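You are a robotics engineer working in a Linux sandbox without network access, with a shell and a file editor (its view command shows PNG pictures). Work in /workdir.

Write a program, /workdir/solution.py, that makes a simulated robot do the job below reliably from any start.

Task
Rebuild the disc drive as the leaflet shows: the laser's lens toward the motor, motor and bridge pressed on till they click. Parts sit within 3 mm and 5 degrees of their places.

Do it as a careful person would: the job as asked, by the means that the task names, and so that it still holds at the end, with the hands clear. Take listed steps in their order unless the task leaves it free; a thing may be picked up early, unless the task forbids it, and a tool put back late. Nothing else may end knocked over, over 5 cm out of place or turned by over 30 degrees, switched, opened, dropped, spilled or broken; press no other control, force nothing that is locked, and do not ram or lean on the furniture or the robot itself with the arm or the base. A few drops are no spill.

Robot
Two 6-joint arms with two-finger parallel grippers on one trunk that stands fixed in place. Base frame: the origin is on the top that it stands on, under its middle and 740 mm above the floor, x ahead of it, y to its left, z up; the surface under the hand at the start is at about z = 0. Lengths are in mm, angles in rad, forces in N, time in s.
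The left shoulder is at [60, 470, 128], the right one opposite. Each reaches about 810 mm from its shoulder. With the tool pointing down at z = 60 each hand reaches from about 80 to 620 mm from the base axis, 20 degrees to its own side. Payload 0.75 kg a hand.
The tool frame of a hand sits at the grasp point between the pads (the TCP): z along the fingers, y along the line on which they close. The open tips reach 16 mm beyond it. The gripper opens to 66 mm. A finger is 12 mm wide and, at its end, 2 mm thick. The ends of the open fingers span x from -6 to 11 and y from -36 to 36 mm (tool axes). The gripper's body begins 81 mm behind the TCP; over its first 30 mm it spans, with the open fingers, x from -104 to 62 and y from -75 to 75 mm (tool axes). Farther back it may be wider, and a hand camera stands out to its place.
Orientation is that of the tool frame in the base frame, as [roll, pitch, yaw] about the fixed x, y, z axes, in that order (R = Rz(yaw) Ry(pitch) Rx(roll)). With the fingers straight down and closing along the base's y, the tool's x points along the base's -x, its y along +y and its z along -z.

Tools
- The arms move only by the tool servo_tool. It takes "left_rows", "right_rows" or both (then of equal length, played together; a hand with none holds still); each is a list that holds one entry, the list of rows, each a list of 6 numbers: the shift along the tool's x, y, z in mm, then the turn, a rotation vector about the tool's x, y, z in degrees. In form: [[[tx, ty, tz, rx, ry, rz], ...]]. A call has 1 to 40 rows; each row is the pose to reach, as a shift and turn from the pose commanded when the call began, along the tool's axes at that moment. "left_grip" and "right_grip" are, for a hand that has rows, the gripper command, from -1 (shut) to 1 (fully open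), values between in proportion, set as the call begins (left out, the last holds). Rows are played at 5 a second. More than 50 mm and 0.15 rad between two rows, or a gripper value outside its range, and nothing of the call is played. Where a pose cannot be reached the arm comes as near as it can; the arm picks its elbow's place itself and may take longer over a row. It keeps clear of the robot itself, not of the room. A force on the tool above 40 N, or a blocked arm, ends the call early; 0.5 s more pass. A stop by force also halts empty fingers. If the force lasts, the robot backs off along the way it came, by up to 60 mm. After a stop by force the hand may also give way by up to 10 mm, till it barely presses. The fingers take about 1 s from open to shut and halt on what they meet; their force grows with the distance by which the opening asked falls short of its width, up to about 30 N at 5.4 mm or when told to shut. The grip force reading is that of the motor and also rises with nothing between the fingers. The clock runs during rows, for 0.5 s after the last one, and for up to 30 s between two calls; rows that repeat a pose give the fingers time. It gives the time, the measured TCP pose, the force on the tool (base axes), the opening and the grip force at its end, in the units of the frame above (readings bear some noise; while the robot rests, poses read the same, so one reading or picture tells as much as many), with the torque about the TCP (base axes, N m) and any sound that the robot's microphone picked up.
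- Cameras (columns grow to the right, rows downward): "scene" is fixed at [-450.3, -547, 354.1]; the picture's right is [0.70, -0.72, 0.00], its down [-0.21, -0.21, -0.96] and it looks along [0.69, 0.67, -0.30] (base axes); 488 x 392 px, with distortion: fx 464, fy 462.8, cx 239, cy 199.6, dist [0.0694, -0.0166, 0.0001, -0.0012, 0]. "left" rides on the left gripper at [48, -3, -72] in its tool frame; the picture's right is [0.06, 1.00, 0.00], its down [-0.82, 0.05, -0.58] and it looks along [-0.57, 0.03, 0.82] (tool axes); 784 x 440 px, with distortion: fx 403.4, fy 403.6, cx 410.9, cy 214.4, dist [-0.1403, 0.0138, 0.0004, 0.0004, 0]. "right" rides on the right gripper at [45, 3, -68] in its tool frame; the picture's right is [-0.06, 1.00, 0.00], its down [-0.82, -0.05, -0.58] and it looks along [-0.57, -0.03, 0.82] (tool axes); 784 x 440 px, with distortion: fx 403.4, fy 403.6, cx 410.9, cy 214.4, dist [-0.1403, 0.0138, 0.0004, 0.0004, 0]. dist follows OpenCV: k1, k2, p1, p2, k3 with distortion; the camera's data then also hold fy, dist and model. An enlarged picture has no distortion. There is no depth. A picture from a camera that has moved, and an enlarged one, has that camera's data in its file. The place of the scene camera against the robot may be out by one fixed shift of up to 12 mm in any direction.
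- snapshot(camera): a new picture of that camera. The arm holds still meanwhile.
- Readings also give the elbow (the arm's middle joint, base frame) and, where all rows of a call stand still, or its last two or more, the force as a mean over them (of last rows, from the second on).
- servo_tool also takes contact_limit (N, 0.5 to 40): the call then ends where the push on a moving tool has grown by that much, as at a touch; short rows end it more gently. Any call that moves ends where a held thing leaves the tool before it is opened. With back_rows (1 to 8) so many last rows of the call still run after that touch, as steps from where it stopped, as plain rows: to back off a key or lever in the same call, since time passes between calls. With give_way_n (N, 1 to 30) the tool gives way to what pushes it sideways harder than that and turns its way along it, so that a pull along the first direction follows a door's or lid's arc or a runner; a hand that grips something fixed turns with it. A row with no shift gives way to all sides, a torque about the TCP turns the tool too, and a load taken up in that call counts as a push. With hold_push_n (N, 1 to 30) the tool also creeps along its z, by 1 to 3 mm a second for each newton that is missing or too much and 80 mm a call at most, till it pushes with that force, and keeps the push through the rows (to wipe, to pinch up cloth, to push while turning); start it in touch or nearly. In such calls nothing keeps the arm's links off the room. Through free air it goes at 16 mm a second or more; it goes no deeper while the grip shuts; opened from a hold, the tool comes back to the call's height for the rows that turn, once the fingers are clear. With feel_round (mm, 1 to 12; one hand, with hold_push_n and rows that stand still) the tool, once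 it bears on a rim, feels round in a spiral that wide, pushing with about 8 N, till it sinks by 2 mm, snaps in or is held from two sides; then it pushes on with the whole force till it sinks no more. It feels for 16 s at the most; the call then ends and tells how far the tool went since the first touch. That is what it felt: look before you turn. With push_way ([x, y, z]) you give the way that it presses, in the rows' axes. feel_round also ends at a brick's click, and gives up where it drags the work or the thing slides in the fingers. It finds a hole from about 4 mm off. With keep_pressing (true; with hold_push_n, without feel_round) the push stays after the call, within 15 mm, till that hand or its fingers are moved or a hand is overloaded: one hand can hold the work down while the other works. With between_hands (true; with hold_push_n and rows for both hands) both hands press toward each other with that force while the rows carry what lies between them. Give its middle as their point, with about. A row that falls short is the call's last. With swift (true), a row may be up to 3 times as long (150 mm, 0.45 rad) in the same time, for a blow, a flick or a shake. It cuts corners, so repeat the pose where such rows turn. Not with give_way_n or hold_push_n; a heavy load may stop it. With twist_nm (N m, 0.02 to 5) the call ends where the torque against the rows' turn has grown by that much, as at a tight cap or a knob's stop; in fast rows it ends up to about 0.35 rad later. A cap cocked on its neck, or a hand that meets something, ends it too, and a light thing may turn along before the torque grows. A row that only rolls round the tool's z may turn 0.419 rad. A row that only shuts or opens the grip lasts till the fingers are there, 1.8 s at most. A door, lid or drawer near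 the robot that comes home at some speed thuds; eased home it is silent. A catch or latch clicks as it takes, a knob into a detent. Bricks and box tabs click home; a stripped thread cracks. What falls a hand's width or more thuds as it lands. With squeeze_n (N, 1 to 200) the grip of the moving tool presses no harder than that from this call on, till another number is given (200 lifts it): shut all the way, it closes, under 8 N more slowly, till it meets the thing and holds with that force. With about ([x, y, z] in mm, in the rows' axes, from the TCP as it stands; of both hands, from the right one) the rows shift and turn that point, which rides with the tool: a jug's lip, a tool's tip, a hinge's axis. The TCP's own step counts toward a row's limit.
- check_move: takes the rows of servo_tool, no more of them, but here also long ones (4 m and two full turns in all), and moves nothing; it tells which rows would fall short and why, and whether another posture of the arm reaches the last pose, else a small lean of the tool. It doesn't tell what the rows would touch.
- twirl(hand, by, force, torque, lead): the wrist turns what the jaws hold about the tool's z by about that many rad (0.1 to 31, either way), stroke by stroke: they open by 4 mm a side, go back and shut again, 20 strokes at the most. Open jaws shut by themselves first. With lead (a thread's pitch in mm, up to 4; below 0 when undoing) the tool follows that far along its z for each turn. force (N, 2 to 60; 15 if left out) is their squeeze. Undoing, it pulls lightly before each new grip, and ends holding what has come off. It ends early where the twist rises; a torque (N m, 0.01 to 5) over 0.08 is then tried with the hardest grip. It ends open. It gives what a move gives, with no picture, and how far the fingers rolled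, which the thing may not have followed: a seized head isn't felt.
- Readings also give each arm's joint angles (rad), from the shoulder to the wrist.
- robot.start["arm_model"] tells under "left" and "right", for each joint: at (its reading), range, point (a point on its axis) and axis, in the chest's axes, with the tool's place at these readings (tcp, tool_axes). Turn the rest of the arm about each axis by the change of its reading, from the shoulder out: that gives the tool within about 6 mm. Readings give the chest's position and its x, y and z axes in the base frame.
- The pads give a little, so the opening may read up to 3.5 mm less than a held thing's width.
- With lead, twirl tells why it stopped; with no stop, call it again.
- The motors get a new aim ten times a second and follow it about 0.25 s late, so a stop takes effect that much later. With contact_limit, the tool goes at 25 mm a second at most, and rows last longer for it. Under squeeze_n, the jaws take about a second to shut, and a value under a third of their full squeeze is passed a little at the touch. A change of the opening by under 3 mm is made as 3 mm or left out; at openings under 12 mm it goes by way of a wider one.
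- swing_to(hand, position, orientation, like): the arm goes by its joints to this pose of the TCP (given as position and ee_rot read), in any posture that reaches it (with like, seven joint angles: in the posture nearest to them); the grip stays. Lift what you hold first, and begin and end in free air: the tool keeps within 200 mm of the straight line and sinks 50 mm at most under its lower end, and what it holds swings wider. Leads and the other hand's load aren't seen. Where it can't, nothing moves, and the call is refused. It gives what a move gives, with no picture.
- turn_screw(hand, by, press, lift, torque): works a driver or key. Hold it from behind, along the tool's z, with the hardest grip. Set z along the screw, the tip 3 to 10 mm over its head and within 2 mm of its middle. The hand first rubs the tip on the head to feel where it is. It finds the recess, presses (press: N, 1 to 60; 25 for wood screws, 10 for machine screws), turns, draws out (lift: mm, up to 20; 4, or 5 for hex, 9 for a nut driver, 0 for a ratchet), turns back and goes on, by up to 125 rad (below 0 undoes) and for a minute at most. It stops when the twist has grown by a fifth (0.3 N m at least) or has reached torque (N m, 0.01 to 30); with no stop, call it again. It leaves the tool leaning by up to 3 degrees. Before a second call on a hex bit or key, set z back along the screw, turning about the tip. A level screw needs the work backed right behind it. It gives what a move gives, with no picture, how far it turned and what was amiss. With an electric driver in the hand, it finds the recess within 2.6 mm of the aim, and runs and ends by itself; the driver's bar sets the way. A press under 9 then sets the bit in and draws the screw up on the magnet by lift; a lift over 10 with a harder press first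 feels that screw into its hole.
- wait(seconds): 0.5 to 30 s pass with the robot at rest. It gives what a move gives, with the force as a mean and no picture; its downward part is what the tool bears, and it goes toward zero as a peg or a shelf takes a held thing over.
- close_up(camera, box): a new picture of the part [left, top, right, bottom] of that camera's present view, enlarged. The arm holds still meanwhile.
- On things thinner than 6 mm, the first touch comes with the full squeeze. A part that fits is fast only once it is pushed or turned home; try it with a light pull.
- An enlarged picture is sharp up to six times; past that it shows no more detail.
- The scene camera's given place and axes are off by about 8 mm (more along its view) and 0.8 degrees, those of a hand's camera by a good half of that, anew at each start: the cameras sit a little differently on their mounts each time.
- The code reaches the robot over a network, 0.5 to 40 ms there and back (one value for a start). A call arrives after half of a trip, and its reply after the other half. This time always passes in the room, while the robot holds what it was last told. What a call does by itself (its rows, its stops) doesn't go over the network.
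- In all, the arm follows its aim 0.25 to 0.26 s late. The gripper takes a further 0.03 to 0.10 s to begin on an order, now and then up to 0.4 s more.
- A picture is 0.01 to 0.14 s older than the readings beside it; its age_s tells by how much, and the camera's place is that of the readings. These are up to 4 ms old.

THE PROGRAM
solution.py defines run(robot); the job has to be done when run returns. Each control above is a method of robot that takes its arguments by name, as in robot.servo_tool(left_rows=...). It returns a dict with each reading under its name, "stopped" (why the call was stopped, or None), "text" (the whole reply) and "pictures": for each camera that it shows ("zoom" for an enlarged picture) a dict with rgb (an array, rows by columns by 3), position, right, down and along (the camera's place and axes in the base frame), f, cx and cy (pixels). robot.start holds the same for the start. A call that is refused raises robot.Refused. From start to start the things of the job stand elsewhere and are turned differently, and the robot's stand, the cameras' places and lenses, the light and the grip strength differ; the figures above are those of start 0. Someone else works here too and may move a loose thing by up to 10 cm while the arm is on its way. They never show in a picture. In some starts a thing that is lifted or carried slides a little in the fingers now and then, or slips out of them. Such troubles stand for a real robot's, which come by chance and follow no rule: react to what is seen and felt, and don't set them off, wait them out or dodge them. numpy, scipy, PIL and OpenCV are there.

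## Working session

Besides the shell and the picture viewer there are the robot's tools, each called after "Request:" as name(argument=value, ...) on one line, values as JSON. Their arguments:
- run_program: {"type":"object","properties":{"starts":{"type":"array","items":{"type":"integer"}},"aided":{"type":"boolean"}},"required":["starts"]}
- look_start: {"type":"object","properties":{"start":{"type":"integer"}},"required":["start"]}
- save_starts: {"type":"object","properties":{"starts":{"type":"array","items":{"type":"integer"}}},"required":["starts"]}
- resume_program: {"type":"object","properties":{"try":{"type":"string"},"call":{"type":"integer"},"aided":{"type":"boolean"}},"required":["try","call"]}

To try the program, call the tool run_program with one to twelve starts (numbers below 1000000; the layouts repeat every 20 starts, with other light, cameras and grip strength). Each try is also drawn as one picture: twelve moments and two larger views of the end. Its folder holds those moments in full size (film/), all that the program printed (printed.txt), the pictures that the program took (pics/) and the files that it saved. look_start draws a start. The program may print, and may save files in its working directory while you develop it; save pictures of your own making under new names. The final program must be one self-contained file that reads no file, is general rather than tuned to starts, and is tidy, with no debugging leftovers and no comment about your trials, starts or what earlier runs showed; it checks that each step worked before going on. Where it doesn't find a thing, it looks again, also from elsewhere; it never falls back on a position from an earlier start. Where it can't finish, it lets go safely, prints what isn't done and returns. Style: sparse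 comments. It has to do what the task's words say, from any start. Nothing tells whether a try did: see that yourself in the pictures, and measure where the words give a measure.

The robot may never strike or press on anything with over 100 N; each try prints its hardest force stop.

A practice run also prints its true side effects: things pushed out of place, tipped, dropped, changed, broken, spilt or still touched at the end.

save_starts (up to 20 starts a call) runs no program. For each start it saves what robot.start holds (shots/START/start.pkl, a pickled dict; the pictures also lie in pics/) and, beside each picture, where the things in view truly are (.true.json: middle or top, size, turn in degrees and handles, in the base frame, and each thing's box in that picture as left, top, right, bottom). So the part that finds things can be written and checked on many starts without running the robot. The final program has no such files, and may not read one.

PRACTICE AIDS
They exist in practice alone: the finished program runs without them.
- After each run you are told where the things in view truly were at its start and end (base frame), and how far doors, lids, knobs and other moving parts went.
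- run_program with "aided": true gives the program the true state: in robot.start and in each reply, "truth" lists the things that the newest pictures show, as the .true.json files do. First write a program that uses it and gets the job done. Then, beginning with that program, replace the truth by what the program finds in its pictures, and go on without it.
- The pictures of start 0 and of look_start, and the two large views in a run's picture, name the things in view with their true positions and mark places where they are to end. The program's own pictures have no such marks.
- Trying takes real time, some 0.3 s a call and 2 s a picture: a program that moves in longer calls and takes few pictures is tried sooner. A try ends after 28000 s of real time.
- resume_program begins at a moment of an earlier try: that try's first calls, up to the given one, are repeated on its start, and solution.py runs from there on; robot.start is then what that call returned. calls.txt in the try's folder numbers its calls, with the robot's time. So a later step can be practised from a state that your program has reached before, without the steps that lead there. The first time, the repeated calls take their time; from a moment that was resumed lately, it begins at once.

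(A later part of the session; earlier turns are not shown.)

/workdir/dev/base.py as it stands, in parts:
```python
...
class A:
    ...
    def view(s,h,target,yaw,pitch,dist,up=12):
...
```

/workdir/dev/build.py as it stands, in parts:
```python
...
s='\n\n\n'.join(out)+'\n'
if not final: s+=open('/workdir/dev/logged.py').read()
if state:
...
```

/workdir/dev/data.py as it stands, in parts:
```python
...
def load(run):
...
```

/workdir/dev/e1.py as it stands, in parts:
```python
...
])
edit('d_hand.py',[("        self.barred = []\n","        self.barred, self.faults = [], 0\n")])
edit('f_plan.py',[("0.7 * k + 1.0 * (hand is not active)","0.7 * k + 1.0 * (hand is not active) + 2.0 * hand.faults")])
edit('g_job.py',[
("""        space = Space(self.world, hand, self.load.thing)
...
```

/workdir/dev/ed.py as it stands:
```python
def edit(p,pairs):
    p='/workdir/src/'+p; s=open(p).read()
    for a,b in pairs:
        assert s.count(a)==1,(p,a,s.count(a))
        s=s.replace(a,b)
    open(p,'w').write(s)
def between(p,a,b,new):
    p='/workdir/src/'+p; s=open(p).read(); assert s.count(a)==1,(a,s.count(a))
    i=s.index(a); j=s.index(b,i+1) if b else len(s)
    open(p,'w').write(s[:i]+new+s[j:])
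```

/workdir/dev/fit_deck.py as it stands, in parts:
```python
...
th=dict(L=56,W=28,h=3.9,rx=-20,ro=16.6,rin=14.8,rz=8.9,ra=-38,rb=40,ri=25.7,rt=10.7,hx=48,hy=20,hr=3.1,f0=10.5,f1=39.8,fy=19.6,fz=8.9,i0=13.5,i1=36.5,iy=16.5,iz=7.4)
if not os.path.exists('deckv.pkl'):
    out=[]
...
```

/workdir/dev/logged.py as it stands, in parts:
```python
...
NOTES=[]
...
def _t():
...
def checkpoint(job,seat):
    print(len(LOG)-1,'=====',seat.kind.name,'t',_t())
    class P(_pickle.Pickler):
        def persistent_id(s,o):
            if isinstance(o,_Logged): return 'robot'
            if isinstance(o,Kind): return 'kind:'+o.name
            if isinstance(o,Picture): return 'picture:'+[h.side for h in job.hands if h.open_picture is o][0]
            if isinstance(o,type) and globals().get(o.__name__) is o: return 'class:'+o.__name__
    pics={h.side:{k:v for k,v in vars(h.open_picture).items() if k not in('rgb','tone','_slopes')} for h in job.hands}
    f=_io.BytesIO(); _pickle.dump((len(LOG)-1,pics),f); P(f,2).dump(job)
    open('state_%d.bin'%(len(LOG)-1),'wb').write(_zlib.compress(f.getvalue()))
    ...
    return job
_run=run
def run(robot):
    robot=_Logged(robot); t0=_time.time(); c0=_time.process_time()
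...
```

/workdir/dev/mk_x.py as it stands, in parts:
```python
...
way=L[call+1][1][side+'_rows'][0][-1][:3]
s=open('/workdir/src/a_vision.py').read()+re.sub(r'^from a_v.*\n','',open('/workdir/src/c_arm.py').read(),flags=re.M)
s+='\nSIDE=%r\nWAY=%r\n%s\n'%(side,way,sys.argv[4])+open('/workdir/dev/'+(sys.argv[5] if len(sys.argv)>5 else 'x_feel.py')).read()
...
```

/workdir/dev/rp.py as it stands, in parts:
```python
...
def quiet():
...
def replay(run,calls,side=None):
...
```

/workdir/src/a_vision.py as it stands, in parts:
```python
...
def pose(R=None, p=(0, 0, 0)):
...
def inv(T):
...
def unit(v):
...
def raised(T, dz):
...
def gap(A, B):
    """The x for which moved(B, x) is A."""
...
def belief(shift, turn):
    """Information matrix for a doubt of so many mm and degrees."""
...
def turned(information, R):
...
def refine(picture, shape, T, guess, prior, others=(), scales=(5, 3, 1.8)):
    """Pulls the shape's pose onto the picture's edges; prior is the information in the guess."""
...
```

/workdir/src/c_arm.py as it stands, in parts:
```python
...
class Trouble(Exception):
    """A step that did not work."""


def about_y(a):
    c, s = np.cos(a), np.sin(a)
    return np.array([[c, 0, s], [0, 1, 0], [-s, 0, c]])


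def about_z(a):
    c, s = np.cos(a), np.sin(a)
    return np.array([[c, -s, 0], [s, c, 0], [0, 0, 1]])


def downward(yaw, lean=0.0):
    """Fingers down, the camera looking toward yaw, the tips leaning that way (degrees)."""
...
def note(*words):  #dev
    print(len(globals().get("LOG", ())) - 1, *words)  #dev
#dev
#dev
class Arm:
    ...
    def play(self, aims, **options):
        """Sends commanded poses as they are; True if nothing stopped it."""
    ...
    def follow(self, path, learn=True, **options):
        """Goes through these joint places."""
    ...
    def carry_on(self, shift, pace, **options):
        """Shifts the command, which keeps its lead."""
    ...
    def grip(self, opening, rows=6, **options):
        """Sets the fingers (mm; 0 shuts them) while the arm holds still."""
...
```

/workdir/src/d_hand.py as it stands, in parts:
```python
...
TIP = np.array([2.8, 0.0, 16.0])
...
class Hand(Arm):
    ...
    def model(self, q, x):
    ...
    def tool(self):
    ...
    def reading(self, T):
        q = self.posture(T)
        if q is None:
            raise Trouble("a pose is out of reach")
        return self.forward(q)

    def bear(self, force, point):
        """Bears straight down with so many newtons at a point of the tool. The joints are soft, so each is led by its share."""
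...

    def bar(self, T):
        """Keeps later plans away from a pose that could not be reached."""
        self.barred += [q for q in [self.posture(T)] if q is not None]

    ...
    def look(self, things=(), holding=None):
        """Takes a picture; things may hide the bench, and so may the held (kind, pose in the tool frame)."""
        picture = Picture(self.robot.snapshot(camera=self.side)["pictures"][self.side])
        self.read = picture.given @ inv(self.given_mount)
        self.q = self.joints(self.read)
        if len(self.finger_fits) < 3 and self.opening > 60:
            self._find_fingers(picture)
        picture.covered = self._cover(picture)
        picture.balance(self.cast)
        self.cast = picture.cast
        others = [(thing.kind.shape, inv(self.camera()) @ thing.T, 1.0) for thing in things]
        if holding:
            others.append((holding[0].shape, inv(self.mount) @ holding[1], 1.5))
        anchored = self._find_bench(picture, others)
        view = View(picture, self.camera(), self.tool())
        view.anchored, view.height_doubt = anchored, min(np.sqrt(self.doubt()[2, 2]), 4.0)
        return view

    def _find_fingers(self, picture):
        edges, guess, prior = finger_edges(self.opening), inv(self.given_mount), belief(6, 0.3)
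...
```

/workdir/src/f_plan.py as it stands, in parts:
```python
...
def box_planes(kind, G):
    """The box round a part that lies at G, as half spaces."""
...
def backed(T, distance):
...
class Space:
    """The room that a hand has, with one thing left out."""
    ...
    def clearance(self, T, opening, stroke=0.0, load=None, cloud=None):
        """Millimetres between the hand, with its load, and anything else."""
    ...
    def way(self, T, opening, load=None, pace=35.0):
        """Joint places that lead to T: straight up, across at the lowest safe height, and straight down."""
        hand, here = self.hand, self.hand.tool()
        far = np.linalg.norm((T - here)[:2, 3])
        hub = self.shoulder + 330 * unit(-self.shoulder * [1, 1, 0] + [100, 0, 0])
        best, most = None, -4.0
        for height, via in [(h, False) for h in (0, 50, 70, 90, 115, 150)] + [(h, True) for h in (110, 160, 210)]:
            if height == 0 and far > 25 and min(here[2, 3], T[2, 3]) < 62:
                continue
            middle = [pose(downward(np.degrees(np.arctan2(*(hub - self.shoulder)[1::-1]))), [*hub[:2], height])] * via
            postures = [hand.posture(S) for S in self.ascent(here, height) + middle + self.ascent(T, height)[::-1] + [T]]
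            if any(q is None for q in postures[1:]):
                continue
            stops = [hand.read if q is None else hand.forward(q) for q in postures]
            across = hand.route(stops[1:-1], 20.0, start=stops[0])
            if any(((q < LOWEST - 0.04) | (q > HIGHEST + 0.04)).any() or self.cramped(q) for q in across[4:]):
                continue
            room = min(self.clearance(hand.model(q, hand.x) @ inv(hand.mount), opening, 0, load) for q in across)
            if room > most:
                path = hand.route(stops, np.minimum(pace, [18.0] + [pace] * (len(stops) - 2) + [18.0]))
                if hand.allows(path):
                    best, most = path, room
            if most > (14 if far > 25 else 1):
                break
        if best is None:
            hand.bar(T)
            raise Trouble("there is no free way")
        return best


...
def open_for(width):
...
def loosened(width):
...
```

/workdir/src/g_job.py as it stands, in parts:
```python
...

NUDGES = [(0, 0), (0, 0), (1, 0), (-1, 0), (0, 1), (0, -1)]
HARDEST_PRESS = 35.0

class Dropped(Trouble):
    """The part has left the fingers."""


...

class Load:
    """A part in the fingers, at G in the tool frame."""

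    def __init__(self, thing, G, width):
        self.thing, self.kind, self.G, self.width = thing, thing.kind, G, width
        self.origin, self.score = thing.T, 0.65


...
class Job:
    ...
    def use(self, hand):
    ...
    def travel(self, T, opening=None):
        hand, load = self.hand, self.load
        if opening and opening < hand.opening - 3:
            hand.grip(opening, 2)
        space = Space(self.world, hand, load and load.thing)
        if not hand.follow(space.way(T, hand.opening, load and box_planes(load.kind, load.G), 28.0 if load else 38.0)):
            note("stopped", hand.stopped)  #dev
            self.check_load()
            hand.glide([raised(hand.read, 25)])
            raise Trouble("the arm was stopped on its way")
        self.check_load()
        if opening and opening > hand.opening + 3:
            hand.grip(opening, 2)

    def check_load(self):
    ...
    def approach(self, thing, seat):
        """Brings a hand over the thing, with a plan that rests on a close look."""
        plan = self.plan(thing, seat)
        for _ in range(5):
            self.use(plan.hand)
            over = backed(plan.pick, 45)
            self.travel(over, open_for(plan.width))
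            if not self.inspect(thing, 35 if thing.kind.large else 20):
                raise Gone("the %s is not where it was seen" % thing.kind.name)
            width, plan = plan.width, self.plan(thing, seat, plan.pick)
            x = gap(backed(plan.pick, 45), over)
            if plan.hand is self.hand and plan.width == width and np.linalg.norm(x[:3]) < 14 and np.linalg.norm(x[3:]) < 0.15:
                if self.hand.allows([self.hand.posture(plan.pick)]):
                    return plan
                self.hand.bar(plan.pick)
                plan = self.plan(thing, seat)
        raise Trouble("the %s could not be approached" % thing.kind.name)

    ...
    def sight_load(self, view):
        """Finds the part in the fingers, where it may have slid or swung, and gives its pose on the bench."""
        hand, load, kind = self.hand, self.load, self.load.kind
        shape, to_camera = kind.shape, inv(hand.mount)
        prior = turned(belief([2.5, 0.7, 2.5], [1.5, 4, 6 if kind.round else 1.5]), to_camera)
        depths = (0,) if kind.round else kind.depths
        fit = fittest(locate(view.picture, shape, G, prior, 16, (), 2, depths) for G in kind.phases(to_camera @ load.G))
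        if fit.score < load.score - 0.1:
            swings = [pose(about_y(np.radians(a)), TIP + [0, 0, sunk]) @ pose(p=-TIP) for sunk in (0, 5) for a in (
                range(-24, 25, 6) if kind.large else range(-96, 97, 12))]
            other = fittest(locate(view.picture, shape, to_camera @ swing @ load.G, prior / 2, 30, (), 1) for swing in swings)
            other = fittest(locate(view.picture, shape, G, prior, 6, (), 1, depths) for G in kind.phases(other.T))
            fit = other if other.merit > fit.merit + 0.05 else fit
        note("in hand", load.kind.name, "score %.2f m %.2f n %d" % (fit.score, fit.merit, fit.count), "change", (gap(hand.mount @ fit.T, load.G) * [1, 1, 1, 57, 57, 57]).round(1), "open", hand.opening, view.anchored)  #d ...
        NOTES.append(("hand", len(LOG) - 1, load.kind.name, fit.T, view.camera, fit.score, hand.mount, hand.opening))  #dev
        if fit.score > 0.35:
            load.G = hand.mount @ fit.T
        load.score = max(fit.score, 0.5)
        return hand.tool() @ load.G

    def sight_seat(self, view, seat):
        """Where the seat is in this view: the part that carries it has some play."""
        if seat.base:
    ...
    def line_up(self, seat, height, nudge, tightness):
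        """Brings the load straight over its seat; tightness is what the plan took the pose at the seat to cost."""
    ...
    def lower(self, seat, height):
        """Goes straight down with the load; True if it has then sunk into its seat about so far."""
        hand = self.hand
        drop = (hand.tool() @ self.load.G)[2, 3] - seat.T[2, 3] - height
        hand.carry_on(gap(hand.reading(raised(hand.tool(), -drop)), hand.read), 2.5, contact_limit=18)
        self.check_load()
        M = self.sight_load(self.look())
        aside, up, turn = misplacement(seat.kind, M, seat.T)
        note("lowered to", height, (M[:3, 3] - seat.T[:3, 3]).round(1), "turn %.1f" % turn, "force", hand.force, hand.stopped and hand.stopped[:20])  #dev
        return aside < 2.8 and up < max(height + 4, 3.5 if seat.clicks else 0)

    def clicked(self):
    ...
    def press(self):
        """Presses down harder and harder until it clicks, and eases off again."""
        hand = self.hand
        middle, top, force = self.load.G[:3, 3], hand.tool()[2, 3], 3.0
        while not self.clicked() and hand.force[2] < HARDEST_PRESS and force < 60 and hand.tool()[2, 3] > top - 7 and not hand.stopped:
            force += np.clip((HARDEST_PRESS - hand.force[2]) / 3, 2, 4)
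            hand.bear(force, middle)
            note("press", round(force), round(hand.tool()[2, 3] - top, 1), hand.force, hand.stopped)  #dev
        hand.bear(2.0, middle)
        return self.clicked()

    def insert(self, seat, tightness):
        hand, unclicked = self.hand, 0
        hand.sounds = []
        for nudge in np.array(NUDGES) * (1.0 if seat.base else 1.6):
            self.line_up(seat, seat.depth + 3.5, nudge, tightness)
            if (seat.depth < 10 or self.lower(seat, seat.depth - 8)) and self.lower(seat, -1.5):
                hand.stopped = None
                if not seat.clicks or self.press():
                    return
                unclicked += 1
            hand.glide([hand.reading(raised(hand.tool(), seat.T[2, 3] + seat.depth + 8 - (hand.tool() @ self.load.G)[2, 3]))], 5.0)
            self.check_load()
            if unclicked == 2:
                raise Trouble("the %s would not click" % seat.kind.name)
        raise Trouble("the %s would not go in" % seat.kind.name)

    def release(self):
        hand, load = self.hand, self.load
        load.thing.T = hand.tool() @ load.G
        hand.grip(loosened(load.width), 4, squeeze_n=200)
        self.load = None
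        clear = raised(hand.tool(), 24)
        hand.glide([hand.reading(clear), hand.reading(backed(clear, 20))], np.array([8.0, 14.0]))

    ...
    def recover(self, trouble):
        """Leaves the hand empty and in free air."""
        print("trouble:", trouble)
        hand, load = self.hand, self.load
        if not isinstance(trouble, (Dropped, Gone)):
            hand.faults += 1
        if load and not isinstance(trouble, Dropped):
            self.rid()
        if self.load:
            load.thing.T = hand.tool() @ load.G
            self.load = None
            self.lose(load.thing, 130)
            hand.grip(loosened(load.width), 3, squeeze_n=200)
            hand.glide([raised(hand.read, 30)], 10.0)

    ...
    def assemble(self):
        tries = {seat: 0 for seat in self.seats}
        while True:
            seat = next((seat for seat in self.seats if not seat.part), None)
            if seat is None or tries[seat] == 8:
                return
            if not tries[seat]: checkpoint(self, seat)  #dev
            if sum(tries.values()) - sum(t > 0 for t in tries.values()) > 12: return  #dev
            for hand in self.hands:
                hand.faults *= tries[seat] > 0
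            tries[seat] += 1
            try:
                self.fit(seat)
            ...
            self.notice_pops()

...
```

```bash
cd /workdir/dev; cat > e2.py <<'EOF'
from ed import *
edit('c_arm.py',[
("""    print(len(globals().get("LOG", ())) - 1, *words)  #dev
""","""    if "LOG" in globals(): jot(len(LOG) - 1, *words)  #dev
    else: print(*words)  #dev
"""),
('''    """A step that did not work."""
''','''    """A step that did not work."""


class NoWay(Trouble):
    """A pose that the arm can't get to."""


class Gone(Trouble):
    """A part is not where it was."""


class Dropped(Gone):
    """A part has left the fingers."""
'''),
])
edit('d_hand.py',[
("""        return view

    def _find_fingers""","""        if "NOTES" in globals(): NOTES.append(("view", len(LOG) - 1, self.side, view.camera, self.mount, self.opening, self.cast, anchored, view.height_doubt, [(t.kind.name, t.T, bool(t.seat), t.quality) for t in things]))  #dev
        return view

    def _find_fingers"""),
("""    def bar(self, T):""",'''    def feel(self, force, width):
        """Lets the tool down and feels round under a light push until it sinks."""
        down = unit(gap(self.reading(raised(self.tool(), -10)), self.reading(self.tool()))[:3])
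        self.play([self.command] * 5, hold_push_n=force, feel_round=width, push_way=(down @ self.command[:3, :3]).round(4).tolist())
        note("felt", self.stopped and self.stopped[25:90], self.force)  #dev
        self.command = self.read
        if not self.stopped:
            # Only a stop makes the commanded pose known again.
            self.carry_on(np.r_[30 * down, 0, 0, 0], 2.5, contact_limit=3)
            note("synced", self.stopped and self.stopped[:60], self.force)  #dev

    def bar(self, T):'''),
('raise Trouble("a pose is out of reach")','raise NoWay("a pose is out of reach")'),
])
edit('f_plan.py',[('raise Trouble("there is no free way")','raise NoWay("there is no free way")')])
between('g_job.py','class Dropped(Trouble)','class Load:','')
edit('g_job.py',[
("""        self.origin, self.score = thing.T, 0.65
""","""        self.origin, self.score, self.attitude = thing.T, 0.65, G[:3, :3]
"""),
("""            fit = other if other.merit > fit.merit + 0.05 else fit
""","""            fit = other if other.merit > fit.merit + 0.05 else fit
        if fit.score > 0.35:
            # A slight tilt is hard to see, so the part is taken to have kept its attitude if that fits about as well.
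            kept = pose(to_camera[:3, :3] @ load.attitude, fit.T[:3, 3])
            kept = refine(view.picture, shape, fit.T, kept, turned(belief(5, [0.8, 0.8, 99 if kind.round else 0.8]), kept), (), (3, 1.8))
            if kept.score > fit.score - 0.03:
                fit = kept
            else:
                load.attitude = (hand.mount @ fit.T)[:3, :3]
"""),
("""        hand.carry_on(gap(hand.reading(raised(hand.tool(), -drop)), hand.read), 2.5, contact_limit=18)
""","""        if drop > 0:
            hand.carry_on(gap(hand.reading(raised(hand.tool(), -drop)), hand.read), 2.5, contact_limit=18)
        elif height > 0:
            return True
"""),
("""        hand.bear(2.0, middle)
        return self.clicked()""","""        return self.clicked()"""),
('''until it clicks, and eases off again."""''','''until it clicks."""'''),
("""        for nudge in np.array(NUDGES) * (1.0 if seat.base else 1.6):
            self.line_up(seat, seat.depth + 3.5, nudge, tightness)
""","""        for k, nudge in enumerate(NUDGES):
            self.line_up(seat, seat.depth + 3.5, nudge, tightness)
            if k:
                hand.feel(min(seat.kind.squeeze, 7), 2.5)
                self.check_load()
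"""),
("NUDGES = [(0, 0), (0, 0), (1, 0), (-1, 0), (0, 1), (0, -1)]","NUDGES = [(0, 0), (0, 0), (0, 0), (-1.3, 0), (0, -1.3), (1.3, 0), (0, 1.3)]"),
("""        load.thing.T = hand.tool() @ load.G
        hand.grip(loosened(load.width), 4, squeeze_n=200)
        self.load = None
""","""        hand.bear(0.0, TIP)
        load.thing.T, space = hand.tool() @ load.G, Space(self.world, hand, load.thing)
        hand.grip(max(open_for(load.width), loosened(load.width), key=lambda w: min(space.clearance(hand.tool(), w), 3)), 4, squeeze_n=200)
        self.load = None
"""),
("""        for _ in range(5):
            self.use(plan.hand)
            over = backed(plan.pick, 45)
            self.travel(over, open_for(plan.width))
""","""        for _ in range(8):
            self.use(plan.hand)
            over = backed(plan.pick, 45)
            try:
                self.travel(over, open_for(plan.width))
            except NoWay:
                plan = self.plan(thing, seat)
                continue
"""),
("isinstance(trouble, (Dropped, Gone))","isinstance(trouble, Gone)"),
("tries[seat] == 8","tries[seat] == 10"),
("""        if not hand.follow(space.way(T, hand.opening, load and box_planes(load.kind, load.G), 28.0 if load else 38.0)):
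""","""        path = space.way(T, hand.opening, load and box_planes(load.kind, load.G), 28.0 if load else 38.0)
        if load: inject(self, path)  #dev
        if not hand.follow(path):
"""),
])
s=open('logged.py').read()
s=s.replace("_run=run\n",'''_print=print
def jot(*w):
    with open('notes.txt','a') as f: _print(*w,file=f)
def print(*w):
    jot(*w); _print(len(LOG)-1,*w)
DROPS=0
_rng=None
def inject(job,path):
    global _rng,DROPS
    if _rng is None: _rng=np.random.default_rng(int(abs(sum(LOG[-1][2].get('right_position',[1]))+sum(job.hand.x)*1000)*1000))
    if DROPS and len(path)>10 and _rng.random()<DROP_P.get(job.load.kind.name,0.3):
        hand=job.hand; DROPS-=1
        xy=np.array([hand.model(q,hand.x)@inv(hand.mount) for q in path])[:,:2,3]
        w=np.where((np.abs(xy)<[95,105]).all(1),1.0,0.25); w[-3:]=0; w[:2]=0
        k=_rng.choice(len(path),p=w/w.sum())
        hand.follow(path[:k-1]); hand.follow(path[k-1:k+2],learn=False,**{hand.side+'_grip':min(1.0,(job.load.width+6)/33-1)}); hand.grip(0,5)
        print('INJECTED drop of',job.load.kind.name,hand.tool()[:3,3].round())
        job.check_load()
DROP_P={'damper':0.12,'deck':0.5,'bridge':0.5}
_run=run
''').replace("    print(len(LOG)-1,'=====',seat.kind.name,'t',_t())","    jot(len(LOG)-1,'=====',seat.kind.name,'t',_t())")
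open('logged.py','w').write(s)
EOF
python3 e2.py; cat > p.sh <<'EOF'
#!/bin/sh
# p.sh RUN from to : the notes of a run between two calls
d=$(ls -d /workdir/runs/$1* | head -1); f=$d/notes.txt; [ -f $f ] || f=$d/printed.txt
grep -v " bench \| spot \| fingers " $f | awk -v a=${2:-0} -v b=${3:-9999} '{ if ($1+0>0) n=$1+0; if (n>=a && n<=b) print }' | sed 's/  */ /g; s/\[ /[/g' | cut -c1-${4:-150}
EOF
cat > t_deck2.py <<'EOF'
from rp import *
quiet()
V,F=replay('015_start115',[213,216,219,259,262,303,306,311,472,478,481,484])
for v in V.values(): v.picture.tone=None; v.picture._slopes=None
pickle.dump(V,open('deckv.pkl','wb'))
EOF
python3 t_deck2.py; ls -la deckv.pkl
```

```text
-rw-r--r-- 1 agent agent 16571546 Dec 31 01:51 deckv.pkl
```

```bash
cd /workdir && ls . src dev runs && cat b.sh && wc -l src/*.py && cat src/a_vision.py
```

```text
.:
b.sh
dev
pics
runs
shots
solution.py
src
start0
view

dev:
base.py
build.py
bundle.py
ch_fit.pkl
ch_init.pkl
cm.py
cmds.py
collect.py
data.py
deckv.pkl
e1.py
e2.py
ed.py
fing3.pkl
fit_deck.py
kin.py
lagfit.py
las.pkl
logged.py
mk_x.py
mont.py
old
p.sh
parts.pkl
refit.py
replay.py
rp.py
self.pkl
stiff.py
survey.py
t1.py
t2.py
t3.py
t4.py
t_arm.py
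t_arm2.py
t_base.py
t_br.py
t_bv.py
t_c.py
t_chk.py
t_deck.py
t_deck2.py
t_first.py
t_hop.py
t_ins.py
t_las.py
t_las2.py
t_ov.py
t_plan.py
t_see.py
t_see2.py
t_self.py
t_self2.py
t_self3.py
t_self4.py
t_seq.py
t_stats.py
t_v.py
trace.py
v1.pkl
views.pkl
views_old.pkl
x_feel.py

runs:
002_start1
003_start3
004_start3
005_start3
006_start3
006_start8
007_start21
008_start1
008_start4
009_start1
009_start4
010_start1
010_start4
010_start8
011_start4
012_start4
013_start1
013_start6
014_start102
014_start105
014_start107
014_start110
015_start100
015_start103
015_start104
015_start106
015_start108
015_start109
015_start111
015_start112
015_start113
015_start114
015_start115
015_start127
016_start113

src:
a_vision.py
b_parts.py
c_arm.py
d_hand.py
e_world.py
f_plan.py
g_job.py
#!/bin/sh
cd /workdir && python3 dev/build.py $1 src/a_vision.py src/b_parts.py src/c_arm.py src/d_hand.py src/e_world.py src/f_plan.py src/g_job.py
  443 src/a_vision.py
  109 src/b_parts.py
  215 src/c_arm.py
  236 src/d_hand.py
  215 src/e_world.py
  259 src/f_plan.py
  457 src/g_job.py
 1934 total
import re

import cv2
import numpy as np
from scipy.spatial.transform import Rotation

UP = np.array([0.0, 0.0, 1.0])


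# ---------------------------------------------------------------- poses

def pose(R=None, p=(0, 0, 0)):
    T = np.eye(4)
    if R is not None:
        T[:3, :3] = R
    T[:3, 3] = p
    return T


def inv(T):
    return pose(T[:3, :3].T, -T[:3, :3].T @ T[:3, 3])


def rot(vector):
    return cv2.Rodrigues(np.asarray(vector, float))[0]


def rotvec(R):
    v = np.array([R[2, 1] - R[1, 2], R[0, 2] - R[2, 0], R[1, 0] - R[0, 1]]) / 2
    sine = np.sqrt(v @ v)
    return v * np.arctan2(sine, (R[0, 0] + R[1, 1] + R[2, 2] - 1) / 2) / (sine + 1e-15)


def spin(degrees):
    return rot(UP * np.radians(degrees))


def apply(T, P):
    return np.asarray(P, float) @ T[:3, :3].T + T[:3, 3]


def unit(v):
    return v / (np.linalg.norm(v, axis=-1, keepdims=True) + 1e-12)


def moved(T, x):
    """T shifted by x[:3] and turned by x[3:] about its own origin, in the outer axes."""
    return pose(rot(x[3:]) @ T[:3, :3], T[:3, 3] + x[:3])


def raised(T, dz):
    return pose(T[:3, :3], T[:3, 3] + dz * UP)


def tilt(T):
    return np.degrees(np.arccos(np.clip(T[2, 2], -1, 1)))


def gap(A, B):
    """The x for which moved(B, x) is A."""
    return np.r_[A[:3, 3] - B[:3, 3], rotvec(A[:3, :3] @ B[:3, :3].T)]


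def jacobian(f, x, h=1e-4):
    y = f(x)
    return np.array([(f(x + h * e) - y) / h for e in np.eye(len(x))]).T


# ---------------------------------------------------------------- colours

BOARD, TABLE, WHITE, GREY, DARK, YELLOW, BRASS, ORANGE, RED, BLUE, GREEN = range(11)

# Mean and spread of log(R/G), log(B/G) and of the log brightness against the board's.
HUES = np.array([
    [-0.21, 0.13, -0.10, 0.06, 0.06, 0.45], [-0.22, -0.15, -0.55, 0.06, 0.07, 0.45],
    [0.01, -0.04, 0.20, 0.06, 0.08, 0.28], [-0.01, 0.00, -0.50, 0.06, 0.07, 0.30],
    [-0.02, 0.00, -1.45, 0.08, 0.09, 0.45], [0.19, -1.25, -0.10, 0.09, 0.35, 0.45],
    [0.17, -0.55, -0.85, 0.12, 0.22, 0.45], [0.65, -1.10, 0.10, 0.18, 0.38, 0.40],
    [0.95, -0.08, -0.30, 0.30, 0.14, 0.50], [-0.55, 0.52, -0.10, 0.20, 0.14, 0.50],
    [-0.85, -0.45, -0.60, 0.22, 0.12, 0.50]], np.float32)

# What a paint may also look like in shade or glare.
LOOKS = np.eye(len(HUES), dtype=np.float32)
LOOKS[WHITE, GREY] = 0.6
LOOKS[GREY, [WHITE, DARK]] = 0.7, 0.8
LOOKS[DARK, GREY] = 0.6
LOOKS[YELLOW, BRASS] = 0.5
LOOKS[BRASS, [YELLOW, ORANGE, DARK]] = 0.6, 0.5, 0.4


def chroma(rgb):
    v = np.log(rgb.astype(np.float32) + 6)
    return np.stack([v[..., 0] - v[..., 1], v[..., 2] - v[..., 1], v.max(-1)], -1)


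# ---------------------------------------------------------------- shapes

class Shape:
    """Solids, and the edges that they show.

    solids: boxes (x0, x1, y0, y1, z0, z1, paint) and upright cylinders (x, y, radius, z0, z1, paint);
    blanks: solids whose edges are not used; rings: level circles (x, y, radius, z); lines: pairs of points;
    bores: upright holes (x, y, radius, z0, z1) right through it; stress: how much more the rings and lines count.
    """

    def __init__(self, solids=(), blanks=(), rings=(), lines=(), step=2.0, bores=(), stress=1):
        boxes, rounds = ([s for s in list(solids) + list(blanks) if len(s) == n] for n in (7, 6))
        self.boxes = np.array(boxes, float).reshape(-1, 7)[:, :6]
        self.rounds = np.array(rounds, float).reshape(-1, 6)[:, :5]
        self.paint = np.array([s[-1] for s in boxes + rounds], int)
        self.drums = [s[:5] for s in solids if len(s) == 6]
        self.step, self.bores = step, bores
        self.parts = []
        axes = np.eye(3)
        for ends in [np.reshape(s[:6], (3, 2)).astype(float) for s in solids if len(s) == 7]:
            for k in range(3):
                i, j = (k + 1) % 3, (k + 2) % 3
                for a in (0, 1):
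                    for b in (0, 1):
                        p = axes[i] * ends[i, a] + axes[j] * ends[j, b]
                        self._line(p + axes[k] * ends[k, 0], p + axes[k] * ends[k, 1],
                                   axes[i] * (2 * a - 1), axes[j] * (2 * b - 1))
        for x, y, r, z0, z1 in self.drums:
            self._circle(x, y, r, z1, UP, True)
            self._circle(x, y, r, z0, -UP, True)
        for x, y, r, z0, z1 in bores:
            self._circle(x, y, r, z1, UP, False)
            self._circle(x, y, r, z0, UP, False)
        self.step /= stress
        for x, y, r, z in rings:
            self._circle(x, y, r, z, UP if z > 0 else -UP, False)
        for a, b in lines:
            self._line(np.array(a, float), np.array(b, float), UP, -UP)
        self.points, self.tangents, self.face_a, self.face_b = [np.vstack(c) for c in zip(*self.parts)]
        cloud = [self.points]
        for x, y, r, z0, z1 in self.rounds:
            t = np.linspace(0, 2 * np.pi, int(2 * r) + 6, endpoint=False)
            cloud += [np.c_[x + r * np.cos(t), y + r * np.sin(t), z + 0 * t] for z in np.linspace(z0, z1, int((z1 - z0) / 4) + 2)]
            cloud += [np.c_[x + k * np.cos(t), y + k * np.sin(t), z1 + 0 * t] for k in np.arange(r - 3, 6, -3)]
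        self.cloud = np.vstack(cloud)
        self.centre = (self.cloud.min(0) + self.cloud.max(0)) / 2
        self.radius = np.linalg.norm(self.cloud - self.centre, axis=1).max()

    def _spread(self, length, least=1):
        n = max(least, int(length / self.step + 0.37))
        return ((np.arange(n) + 0.5) / n)[:, None]

    def _line(self, a, b, face_a, face_b):
        length = np.linalg.norm(b - a)
        if length > 1.3 * self.step:
            P = a + self._spread(length) * (b - a)
            self.parts.append([P] + [np.tile(v, (len(P), 1)) for v in (unit(b - a), face_a, face_b)])

    def _circle(self, x, y, r, z, face, solid):
        t = 2 * np.pi * self._spread(2 * np.pi * r, 8)
        out = np.hstack([np.cos(t), np.sin(t), 0 * t])
        flat = np.tile(face, (len(t), 1))
        self.parts.append([[x, y, z] + r * out, np.cross(UP, out), flat, out if solid else flat])

    def edges(self, eye):
        """Edge points, their directions, and which of them face the eye."""
        P, D = [self.points], [self.tangents]
        to_eye = unit(eye - self.points)
        facing = [np.maximum((to_eye * self.face_a).sum(1), (to_eye * self.face_b).sum(1)) > 0.03]
        for x, y, r, z0, z1 in self.drums:
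            d = eye[:2] - [x, y]
            half = np.arccos(min(1.0, r / (np.hypot(*d) + 1e-9)))
            z = z0 + self._spread(z1 - z0) * (z1 - z0)
            steep = np.hypot(*d) > r + 0.15 * abs(eye[2] - z1) and z1 - z0 > self.step
            for a in np.arctan2(d[1], d[0]) + np.array([-half, half]):
                P.append([x + r * np.cos(a), y + r * np.sin(a), 0] + z * UP)
                D.append(np.tile(UP, (len(z), 1)))
                facing.append(np.full(len(z), steep))
        return np.vstack(P), np.vstack(D), np.concatenate(facing)

    def _entries(self, P, d, grow=0.0):
        """For each ray P + t d and each solid, grown by so much, the first t >= 0 inside it, or infinity."""
        P, d = P.reshape(-1, 1, 3), d.reshape(-1, 1, 3)
        d = np.where(np.abs(d) < 1e-6, 1e-6, d)
        a = (self.boxes[:, 0::2] - grow - P) / d
        b = (self.boxes[:, 1::2] + grow - P) / d
        near, far = np.minimum(a, b).max(2), np.maximum(a, b).min(2)
        o = P[..., :2] - self.rounds[:, :2]
        a, b = (d[..., :2] ** 2).sum(2), (o * d[..., :2]).sum(2)
        half = np.sqrt(np.maximum(b * b - a * ((o * o).sum(2) - (self.rounds[:, 2] + grow) ** 2), 0))
        u = (self.rounds[:, 3] - grow - P[..., 2]) / d[..., 2]
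        v = (self.rounds[:, 4] + grow - P[..., 2]) / d[..., 2]
        near = np.maximum(np.hstack([near, np.maximum((-b - half) / a, np.minimum(u, v))]), 0)
        far = np.hstack([far, np.minimum((-b + half) / a, np.maximum(u, v))])
        return np.where(near < far, near, np.inf)

    def hides(self, P, eye, grow=-0.08):
        hidden = (self._entries(P, eye - P, grow) < 1).any(1)
        for x, y, r, z0, z1 in self.bores:
            rims = [P + (eye - P) * np.maximum((z - P[:, 2:]) / (eye[2] - P[:, 2:]), 0) for z in (z0, z1)]
            low, high = (np.hypot(*(rim[:, :2] - [x, y]).T) for rim in rims)
            hidden &= (low > r + 0.05 - max(grow, 0)) | (high > r - 0.6 - grow) | (eye[2] < z1)
        return hidden

    def cast(self, P, d):
        """The paint that each ray meets first (or -1), and how far along."""
        t = self._entries(P, d)
        return np.where(np.isfinite(t).any(1), self.paint[t.argmin(1)], -1), t.min(1)


# ---------------------------------------------------------------- pictures

class Picture:
    def __init__(self, data):
        self.rgb = np.ascontiguousarray(data["rgb"])
        self.height, self.width = self.rgb.shape[:2]
        self.f = float(data["f"])
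        self.K = np.array([[self.f, 0, data["cx"]], [0, data.get("fy", self.f), data["cy"]], [0, 0, 1]])
        self.dist = np.array(data.get("dist", np.zeros(5)), float)
        axes = np.array([data["right"], data["down"], data["along"]], float).T
        self.given = pose(Rotation.from_matrix(axes).as_matrix(), data["position"])
        self.covered = np.zeros((self.height, self.width), bool)
        self.tone = cv2.GaussianBlur(np.sqrt(self.rgb.astype(np.float32) + 20) * 20, (0, 0), 0.7)
        self._slopes = None
        self.cast = np.float32([0, 0, 5.2])

    def project(self, P):
        z = np.maximum(P[..., 2], 1.0)
        x, y = P[..., 0] / z, P[..., 1] / z
        k1, k2, p1, p2 = self.dist[:4]
        r2 = x * x + y * y
        g = 1 + k1 * np.minimum(r2, 2.5) + k2 * np.minimum(r2, 2.5) ** 2
        u = x * g + 2 * p1 * x * y + p2 * (r2 + 2 * x * x)
        v = y * g + p1 * (r2 + 2 * y * y) + 2 * p2 * x * y
        return np.stack([u * self.K[0, 0] + self.K[0, 2], v * self.K[1, 1] + self.K[1, 2]], -1)

    def rays(self, uv):
        uv = np.asarray(uv, float).reshape(-1, 1, 2)
        xy = cv2.undistortPointsIter(uv, self.K, self.dist, None, None, (cv2.TERM_CRITERIA_COUNT, 12, 0))[:, 0]
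        return np.c_[xy, np.ones(len(xy))]

    def shows(self, P, margin=3):
        """Which points (camera frame) lie in the picture and not behind the fingers."""
        uv = self.project(P)
        ok = (P[:, 2] > 20) & (uv > margin).all(1) & (uv < [self.width - 1 - margin, self.height - 1 - margin]).all(1)
        u, v = np.round(uv[ok]).astype(int).T
        ok[ok] = ~self.covered[v, u]
        return ok

    def sample(self, image, uv):
        uv = uv.astype(np.float32)
        return cv2.remap(image, uv[..., 0], uv[..., 1], cv2.INTER_LINEAR, borderMode=cv2.BORDER_REPLICATE)

    def balance(self, cast):
        """Takes the colour cast and the exposure from the board and the table."""
        F = chroma(cv2.blur(self.rgb, (3, 3))[::5, ::5][~self.covered[::5, ::5]])
        self.cast = cast
        for width in (0.11, 0.06):
            offsets = [F - HUES[k, :3] - [0, 0, 0.1] for k in (BOARD, TABLE)]
            near = np.vstack([o[(np.hypot(*(o - self.cast)[:, :2].T) < width) & (o[:, 2] > 4.3)] for o in offsets])
            if len(near) > 300:
                self.cast = np.median(near, axis=0).astype(np.float32)

    def paints(self, P):
        """How well the picture shows each paint at a grid of points (camera frame)."""
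        F = chroma(self.sample(self.rgb, self.project(P))) - self.cast
        p = (1 + (((F[..., None, :] - HUES[:, :3]) / HUES[:, 3:]) ** 2).sum(-1) / 6) ** -4.5
        p /= p.sum(-1, keepdims=True)
        return p @ LOOKS.T * self.shows(P.reshape(-1, 3), 1).reshape(*P.shape[:2], 1)

    def slopes(self):
        """The colour structure tensor (xx, xy, yy)."""
        if self._slopes is None:
            soft = cv2.GaussianBlur(self.tone, (0, 0), 0.6)
            gx, gy = (cv2.Sobel(soft, cv2.CV_32F, *d) / 8 for d in ((1, 0), (0, 1)))
            self._slopes = np.dstack([(gx * gx).sum(2), (gx * gy).sum(2), (gy * gy).sum(2)])
        return self._slopes


class Outline:
    """The edges of a shape that a picture should show, with the shape at T in the camera frame."""

    def __init__(self, picture, shape, T, others=()):
        self.picture = picture
        eye = inv(T)[:3, 3]
        P, D, ok = shape.edges(eye)
        C = apply(T, P)
        ok &= picture.shows(C)
        ok &= np.abs((D * unit(eye - P)).sum(1)) < 0.97
        ok[ok] = ~shape.hides(P[ok], eye)
        for other, at, grow in others:
            back = inv(at)
            ok[ok] = ~other.hides(apply(back, C[ok]), back[:3, 3], grow)
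        self.index = np.flatnonzero(ok)
        self.P, self.D = P[ok], D[ok]

    def drawn(self, T):
        """Pixel places and unit normals."""
        uv = self.picture.project(apply(T, self.P))
        along = unit(self.picture.project(apply(T, self.P + 0.1 * self.D)) - uv)
        return uv, along[:, ::-1] * [-1, 1]

    def seek(self, T, reach, keep=4):
        """Finds the strongest image edges within reach (pixels) across each edge point."""
        pic = self.picture
        uv, normal = self.drawn(T)
        along = normal[:, ::-1] * [-1, 1]
        s = np.arange(-reach - 1.5, reach + 1.6, 0.5)
        line = uv[:, None] + s[None, :, None] * normal[:, None]
        tone = sum(pic.sample(pic.tone, line + k * along[:, None]) for k in (-1.6, 0, 1.6)) / 3
        g = np.linalg.norm(tone[:, 3:] - tone[:, :-3], axis=2) / 1.5
        s = (s[3:] + s[:-3]) / 2
        a, b, c = g[:, :-2], g[:, 1:-1], g[:, 2:]
        strength = np.where((b > a) & (b >= c), b, 0)
        at = s[1:-1] + 0.25 * (a - c) / np.minimum(a - 2 * b + c, -1e-6)
        best = np.argsort(-strength, axis=1)[:, :keep]
        strength, at = np.take_along_axis(strength, best, 1), np.take_along_axis(at, best, 1)
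        at = np.where(strength > 0, at, 0)
        self.weight = np.clip((strength - 3.0) / 7.0, 0, 1)
        found = uv[:, None] + at[..., None] * normal[:, None]
        self.found = pic.rays(found).reshape(len(uv), -1, 3)[..., :2]
        C = apply(T, self.P)
        D = self.D @ T[:3, :3].T
        flat = unit(D[:, :2] - C[:, :2] / C[:, 2:] * D[:, 2:])
        self.normal = flat[:, ::-1] * [-1, 1]

    def misfit(self, T, scale):
        """Residuals (pixels), weights and the Jacobian against moved(T, x)."""
        C = apply(T, self.P)
        xy = C[:, :2] / C[:, 2:]
        f = self.picture.f
        r = f * ((xy[:, None] - self.found) * self.normal[:, None]).sum(2)
        w = self.weight * np.maximum(1 - (r / scale) ** 2, 0) ** 2
        pick = np.argmax(w, axis=1)[:, None]
        r, w = np.take_along_axis(r, pick, 1)[:, 0], np.take_along_axis(w, pick, 1)[:, 0]
        J = f * np.c_[self.normal, -(self.normal * xy).sum(1)] / C[:, 2:]
        return r, w, np.hstack([J, np.cross(C - T[:3, 3], J)])

    def slide(self, T, reach, count=3):
        """The best few shifts (pixels) of the whole outline, with their scores."""
        uv, n = self.drawn(T)
        uv, n = uv[::1 + len(uv) // 350], n[::1 + len(n) // 350]
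        stride = 1.0 if reach < 25 else 2.0
        s = np.arange(-reach, reach + 0.1, stride)
        shifts = np.stack(np.meshgrid(s, s), -1).reshape(-1, 2)
        S = self.picture.sample(self.picture.slopes(), uv[:, None] + shifts[None])
        nx, ny = n[:, :1].astype(np.float32), n[:, 1:].astype(np.float32)
        across = S[..., 0] * nx * nx + 2 * S[..., 1] * nx * ny + S[..., 2] * ny * ny
        total = S[..., 0] + S[..., 2] + 1e-3
        score = (across / (total + 50) * (across / total) ** 3).mean(0).reshape(len(s), len(s))
        peaks = np.flatnonzero(score >= cv2.dilate(score, np.ones((3, 3), np.uint8)))
        peaks = peaks[np.argsort(-score.ravel()[peaks])[:count]]
        return [(shifts[k], score.ravel()[k]) for k in peaks]


class Fit:
    """score: the share of the edges that were found; merit also weighs how telling they are, and the guess."""

    def __init__(self, T, score, merit, count, information):
        self.T, self.score, self.merit, self.count, self.information = T, score, merit, count, information


NO_FIT = Fit(np.eye(4), 0.0, -1.0, 0, np.zeros((6, 6)))


def fittest(fits):
    return max(fits, key=lambda fit: fit.merit, default=NO_FIT)


def belief(shift, turn):
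    """Information matrix for a doubt of so many mm and degrees."""
    return np.diag(1 / np.r_[np.broadcast_to(shift, 3), np.radians(np.broadcast_to(turn, 3))] ** 2)


def turned(information, R):
    both = np.kron(np.eye(2), R[:3, :3])
    return both @ information @ both.T


def match(picture, shape, poses, reach):
    """Slides each pose (camera frame) across the line of sight to where the colours fit best.
    Gives (score, pose) pairs, the best first."""
    step = min(shape.radius / 9, 4.0)
    centre = apply(poses[0], shape.centre)
    u = unit(np.cross([0, 1, 0], centre))
    v = unit(np.cross(centre, u))
    inner, extra = int(shape.radius / step + 3.5), int(np.ceil(reach / step))
    s = np.arange(-inner - extra, inner + extra + 1) * step
    grid = centre + s[None, :, None] * u + s[:, None, None] * v
    paints = np.unique(shape.paint)
    seen = np.ascontiguousarray(picture.paints(grid)[..., paints], np.float32)
    window = grid[extra:len(s) - extra, extra:len(s) - extra]
    found = []
    for T in poses:
        shift = apply(T, shape.centre) - centre
        paint = shape.cast(inv(T)[:3, 3], (window + shift) @ T[:3, :3])[0].reshape(window.shape[:2])
        rim = (cv2.dilate(np.uint8(paint >= 0), np.ones((5, 5))) > 0) & (paint < 0)
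        masks = paint[..., None] == paints
        area = masks.sum((0, 1))
        share = np.sqrt(area) / (np.sqrt(area).sum() + 1e-9)
        kernel = share * (masks / np.maximum(area, 1) - rim[..., None] / max(rim.sum(), 1))
        _, score, _, (i, j) = cv2.minMaxLoc(cv2.matchTemplate(seen, np.float32(kernel), cv2.TM_CCORR))
        found.append((score, pose(T[:3, :3], T[:3, 3] - shift + step * ((i - extra) * u + (j - extra) * v))))
    return sorted(found, key=lambda pair: -pair[0])


def refine(picture, shape, T, guess, prior, others=(), scales=(5, 3, 1.8)):
    """Pulls the shape's pose onto the picture's edges; prior is the information in the guess."""
    for scale in scales:
        outline = Outline(picture, shape, T, others)
        if len(outline.P) < 12:
            return NO_FIT
        outline.seek(T, scale + 2)
        noise = max(1.0, len(outline.P) / 150) * (scale / 3) ** 2
        for _ in range(5):
            r, w, J = outline.misfit(T, scale)
            H = J.T @ (J * w[:, None]) / noise
            T = moved(T, -np.linalg.solve(H + prior, J.T @ (w * r) / noise + prior @ gap(T, guess)))
    r, w, J = outline.misfit(T, scales[-1])
    leverage = (J * np.linalg.solve(J.T @ J / noise + prior, J.T).T).sum(1)
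    strayed = gap(T, guess) @ prior @ gap(T, guess)
    return Fit(T, float(w.mean()), (w.mean() + np.average(w, weights=leverage)) / 2 - 0.004 * min(strayed, 25), len(w), H)


def locate(picture, shape, guess, prior, reach=12, others=(), tries=3, depths=(0,)):
    """Like refine, for a guess that may be off by reach pixels, and by these depths along the line of sight."""
    fits = []
    for depth in depths:
        start = moved(guess, np.r_[depth * unit(apply(guess, shape.centre)), 0, 0, 0])
        outline = Outline(picture, shape, start, others)
        if len(outline.P) < 12:
            continue
        scale = np.median(apply(start, outline.P)[:, 2]) / picture.f
        for shift, _ in outline.slide(start, reach, tries):
            fits.append(refine(picture, shape, moved(start, np.r_[shift * scale, 0, 0, 0, 0]), guess, prior, others))
    return fittest(fits)


def shake(picture, shape, T, others, rounds):
    """Jolts a fit about and lets it settle again, to get it out of a false match."""
    loose, best, random = belief(30, 8), NO_FIT, np.random.default_rng(rounds)
    for k in range(rounds):
        best = fittest([best, refine(picture, shape, T, T, loose, others, (14, 9, 5, 3, 1.8))])
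        if best is NO_FIT:
            break
        spread = np.linalg.cholesky(np.linalg.inv(best.information / 150 + loose))
        T = moved(best.T, spread @ random.normal(0, 1 + k % 2, 6))
    return best
```

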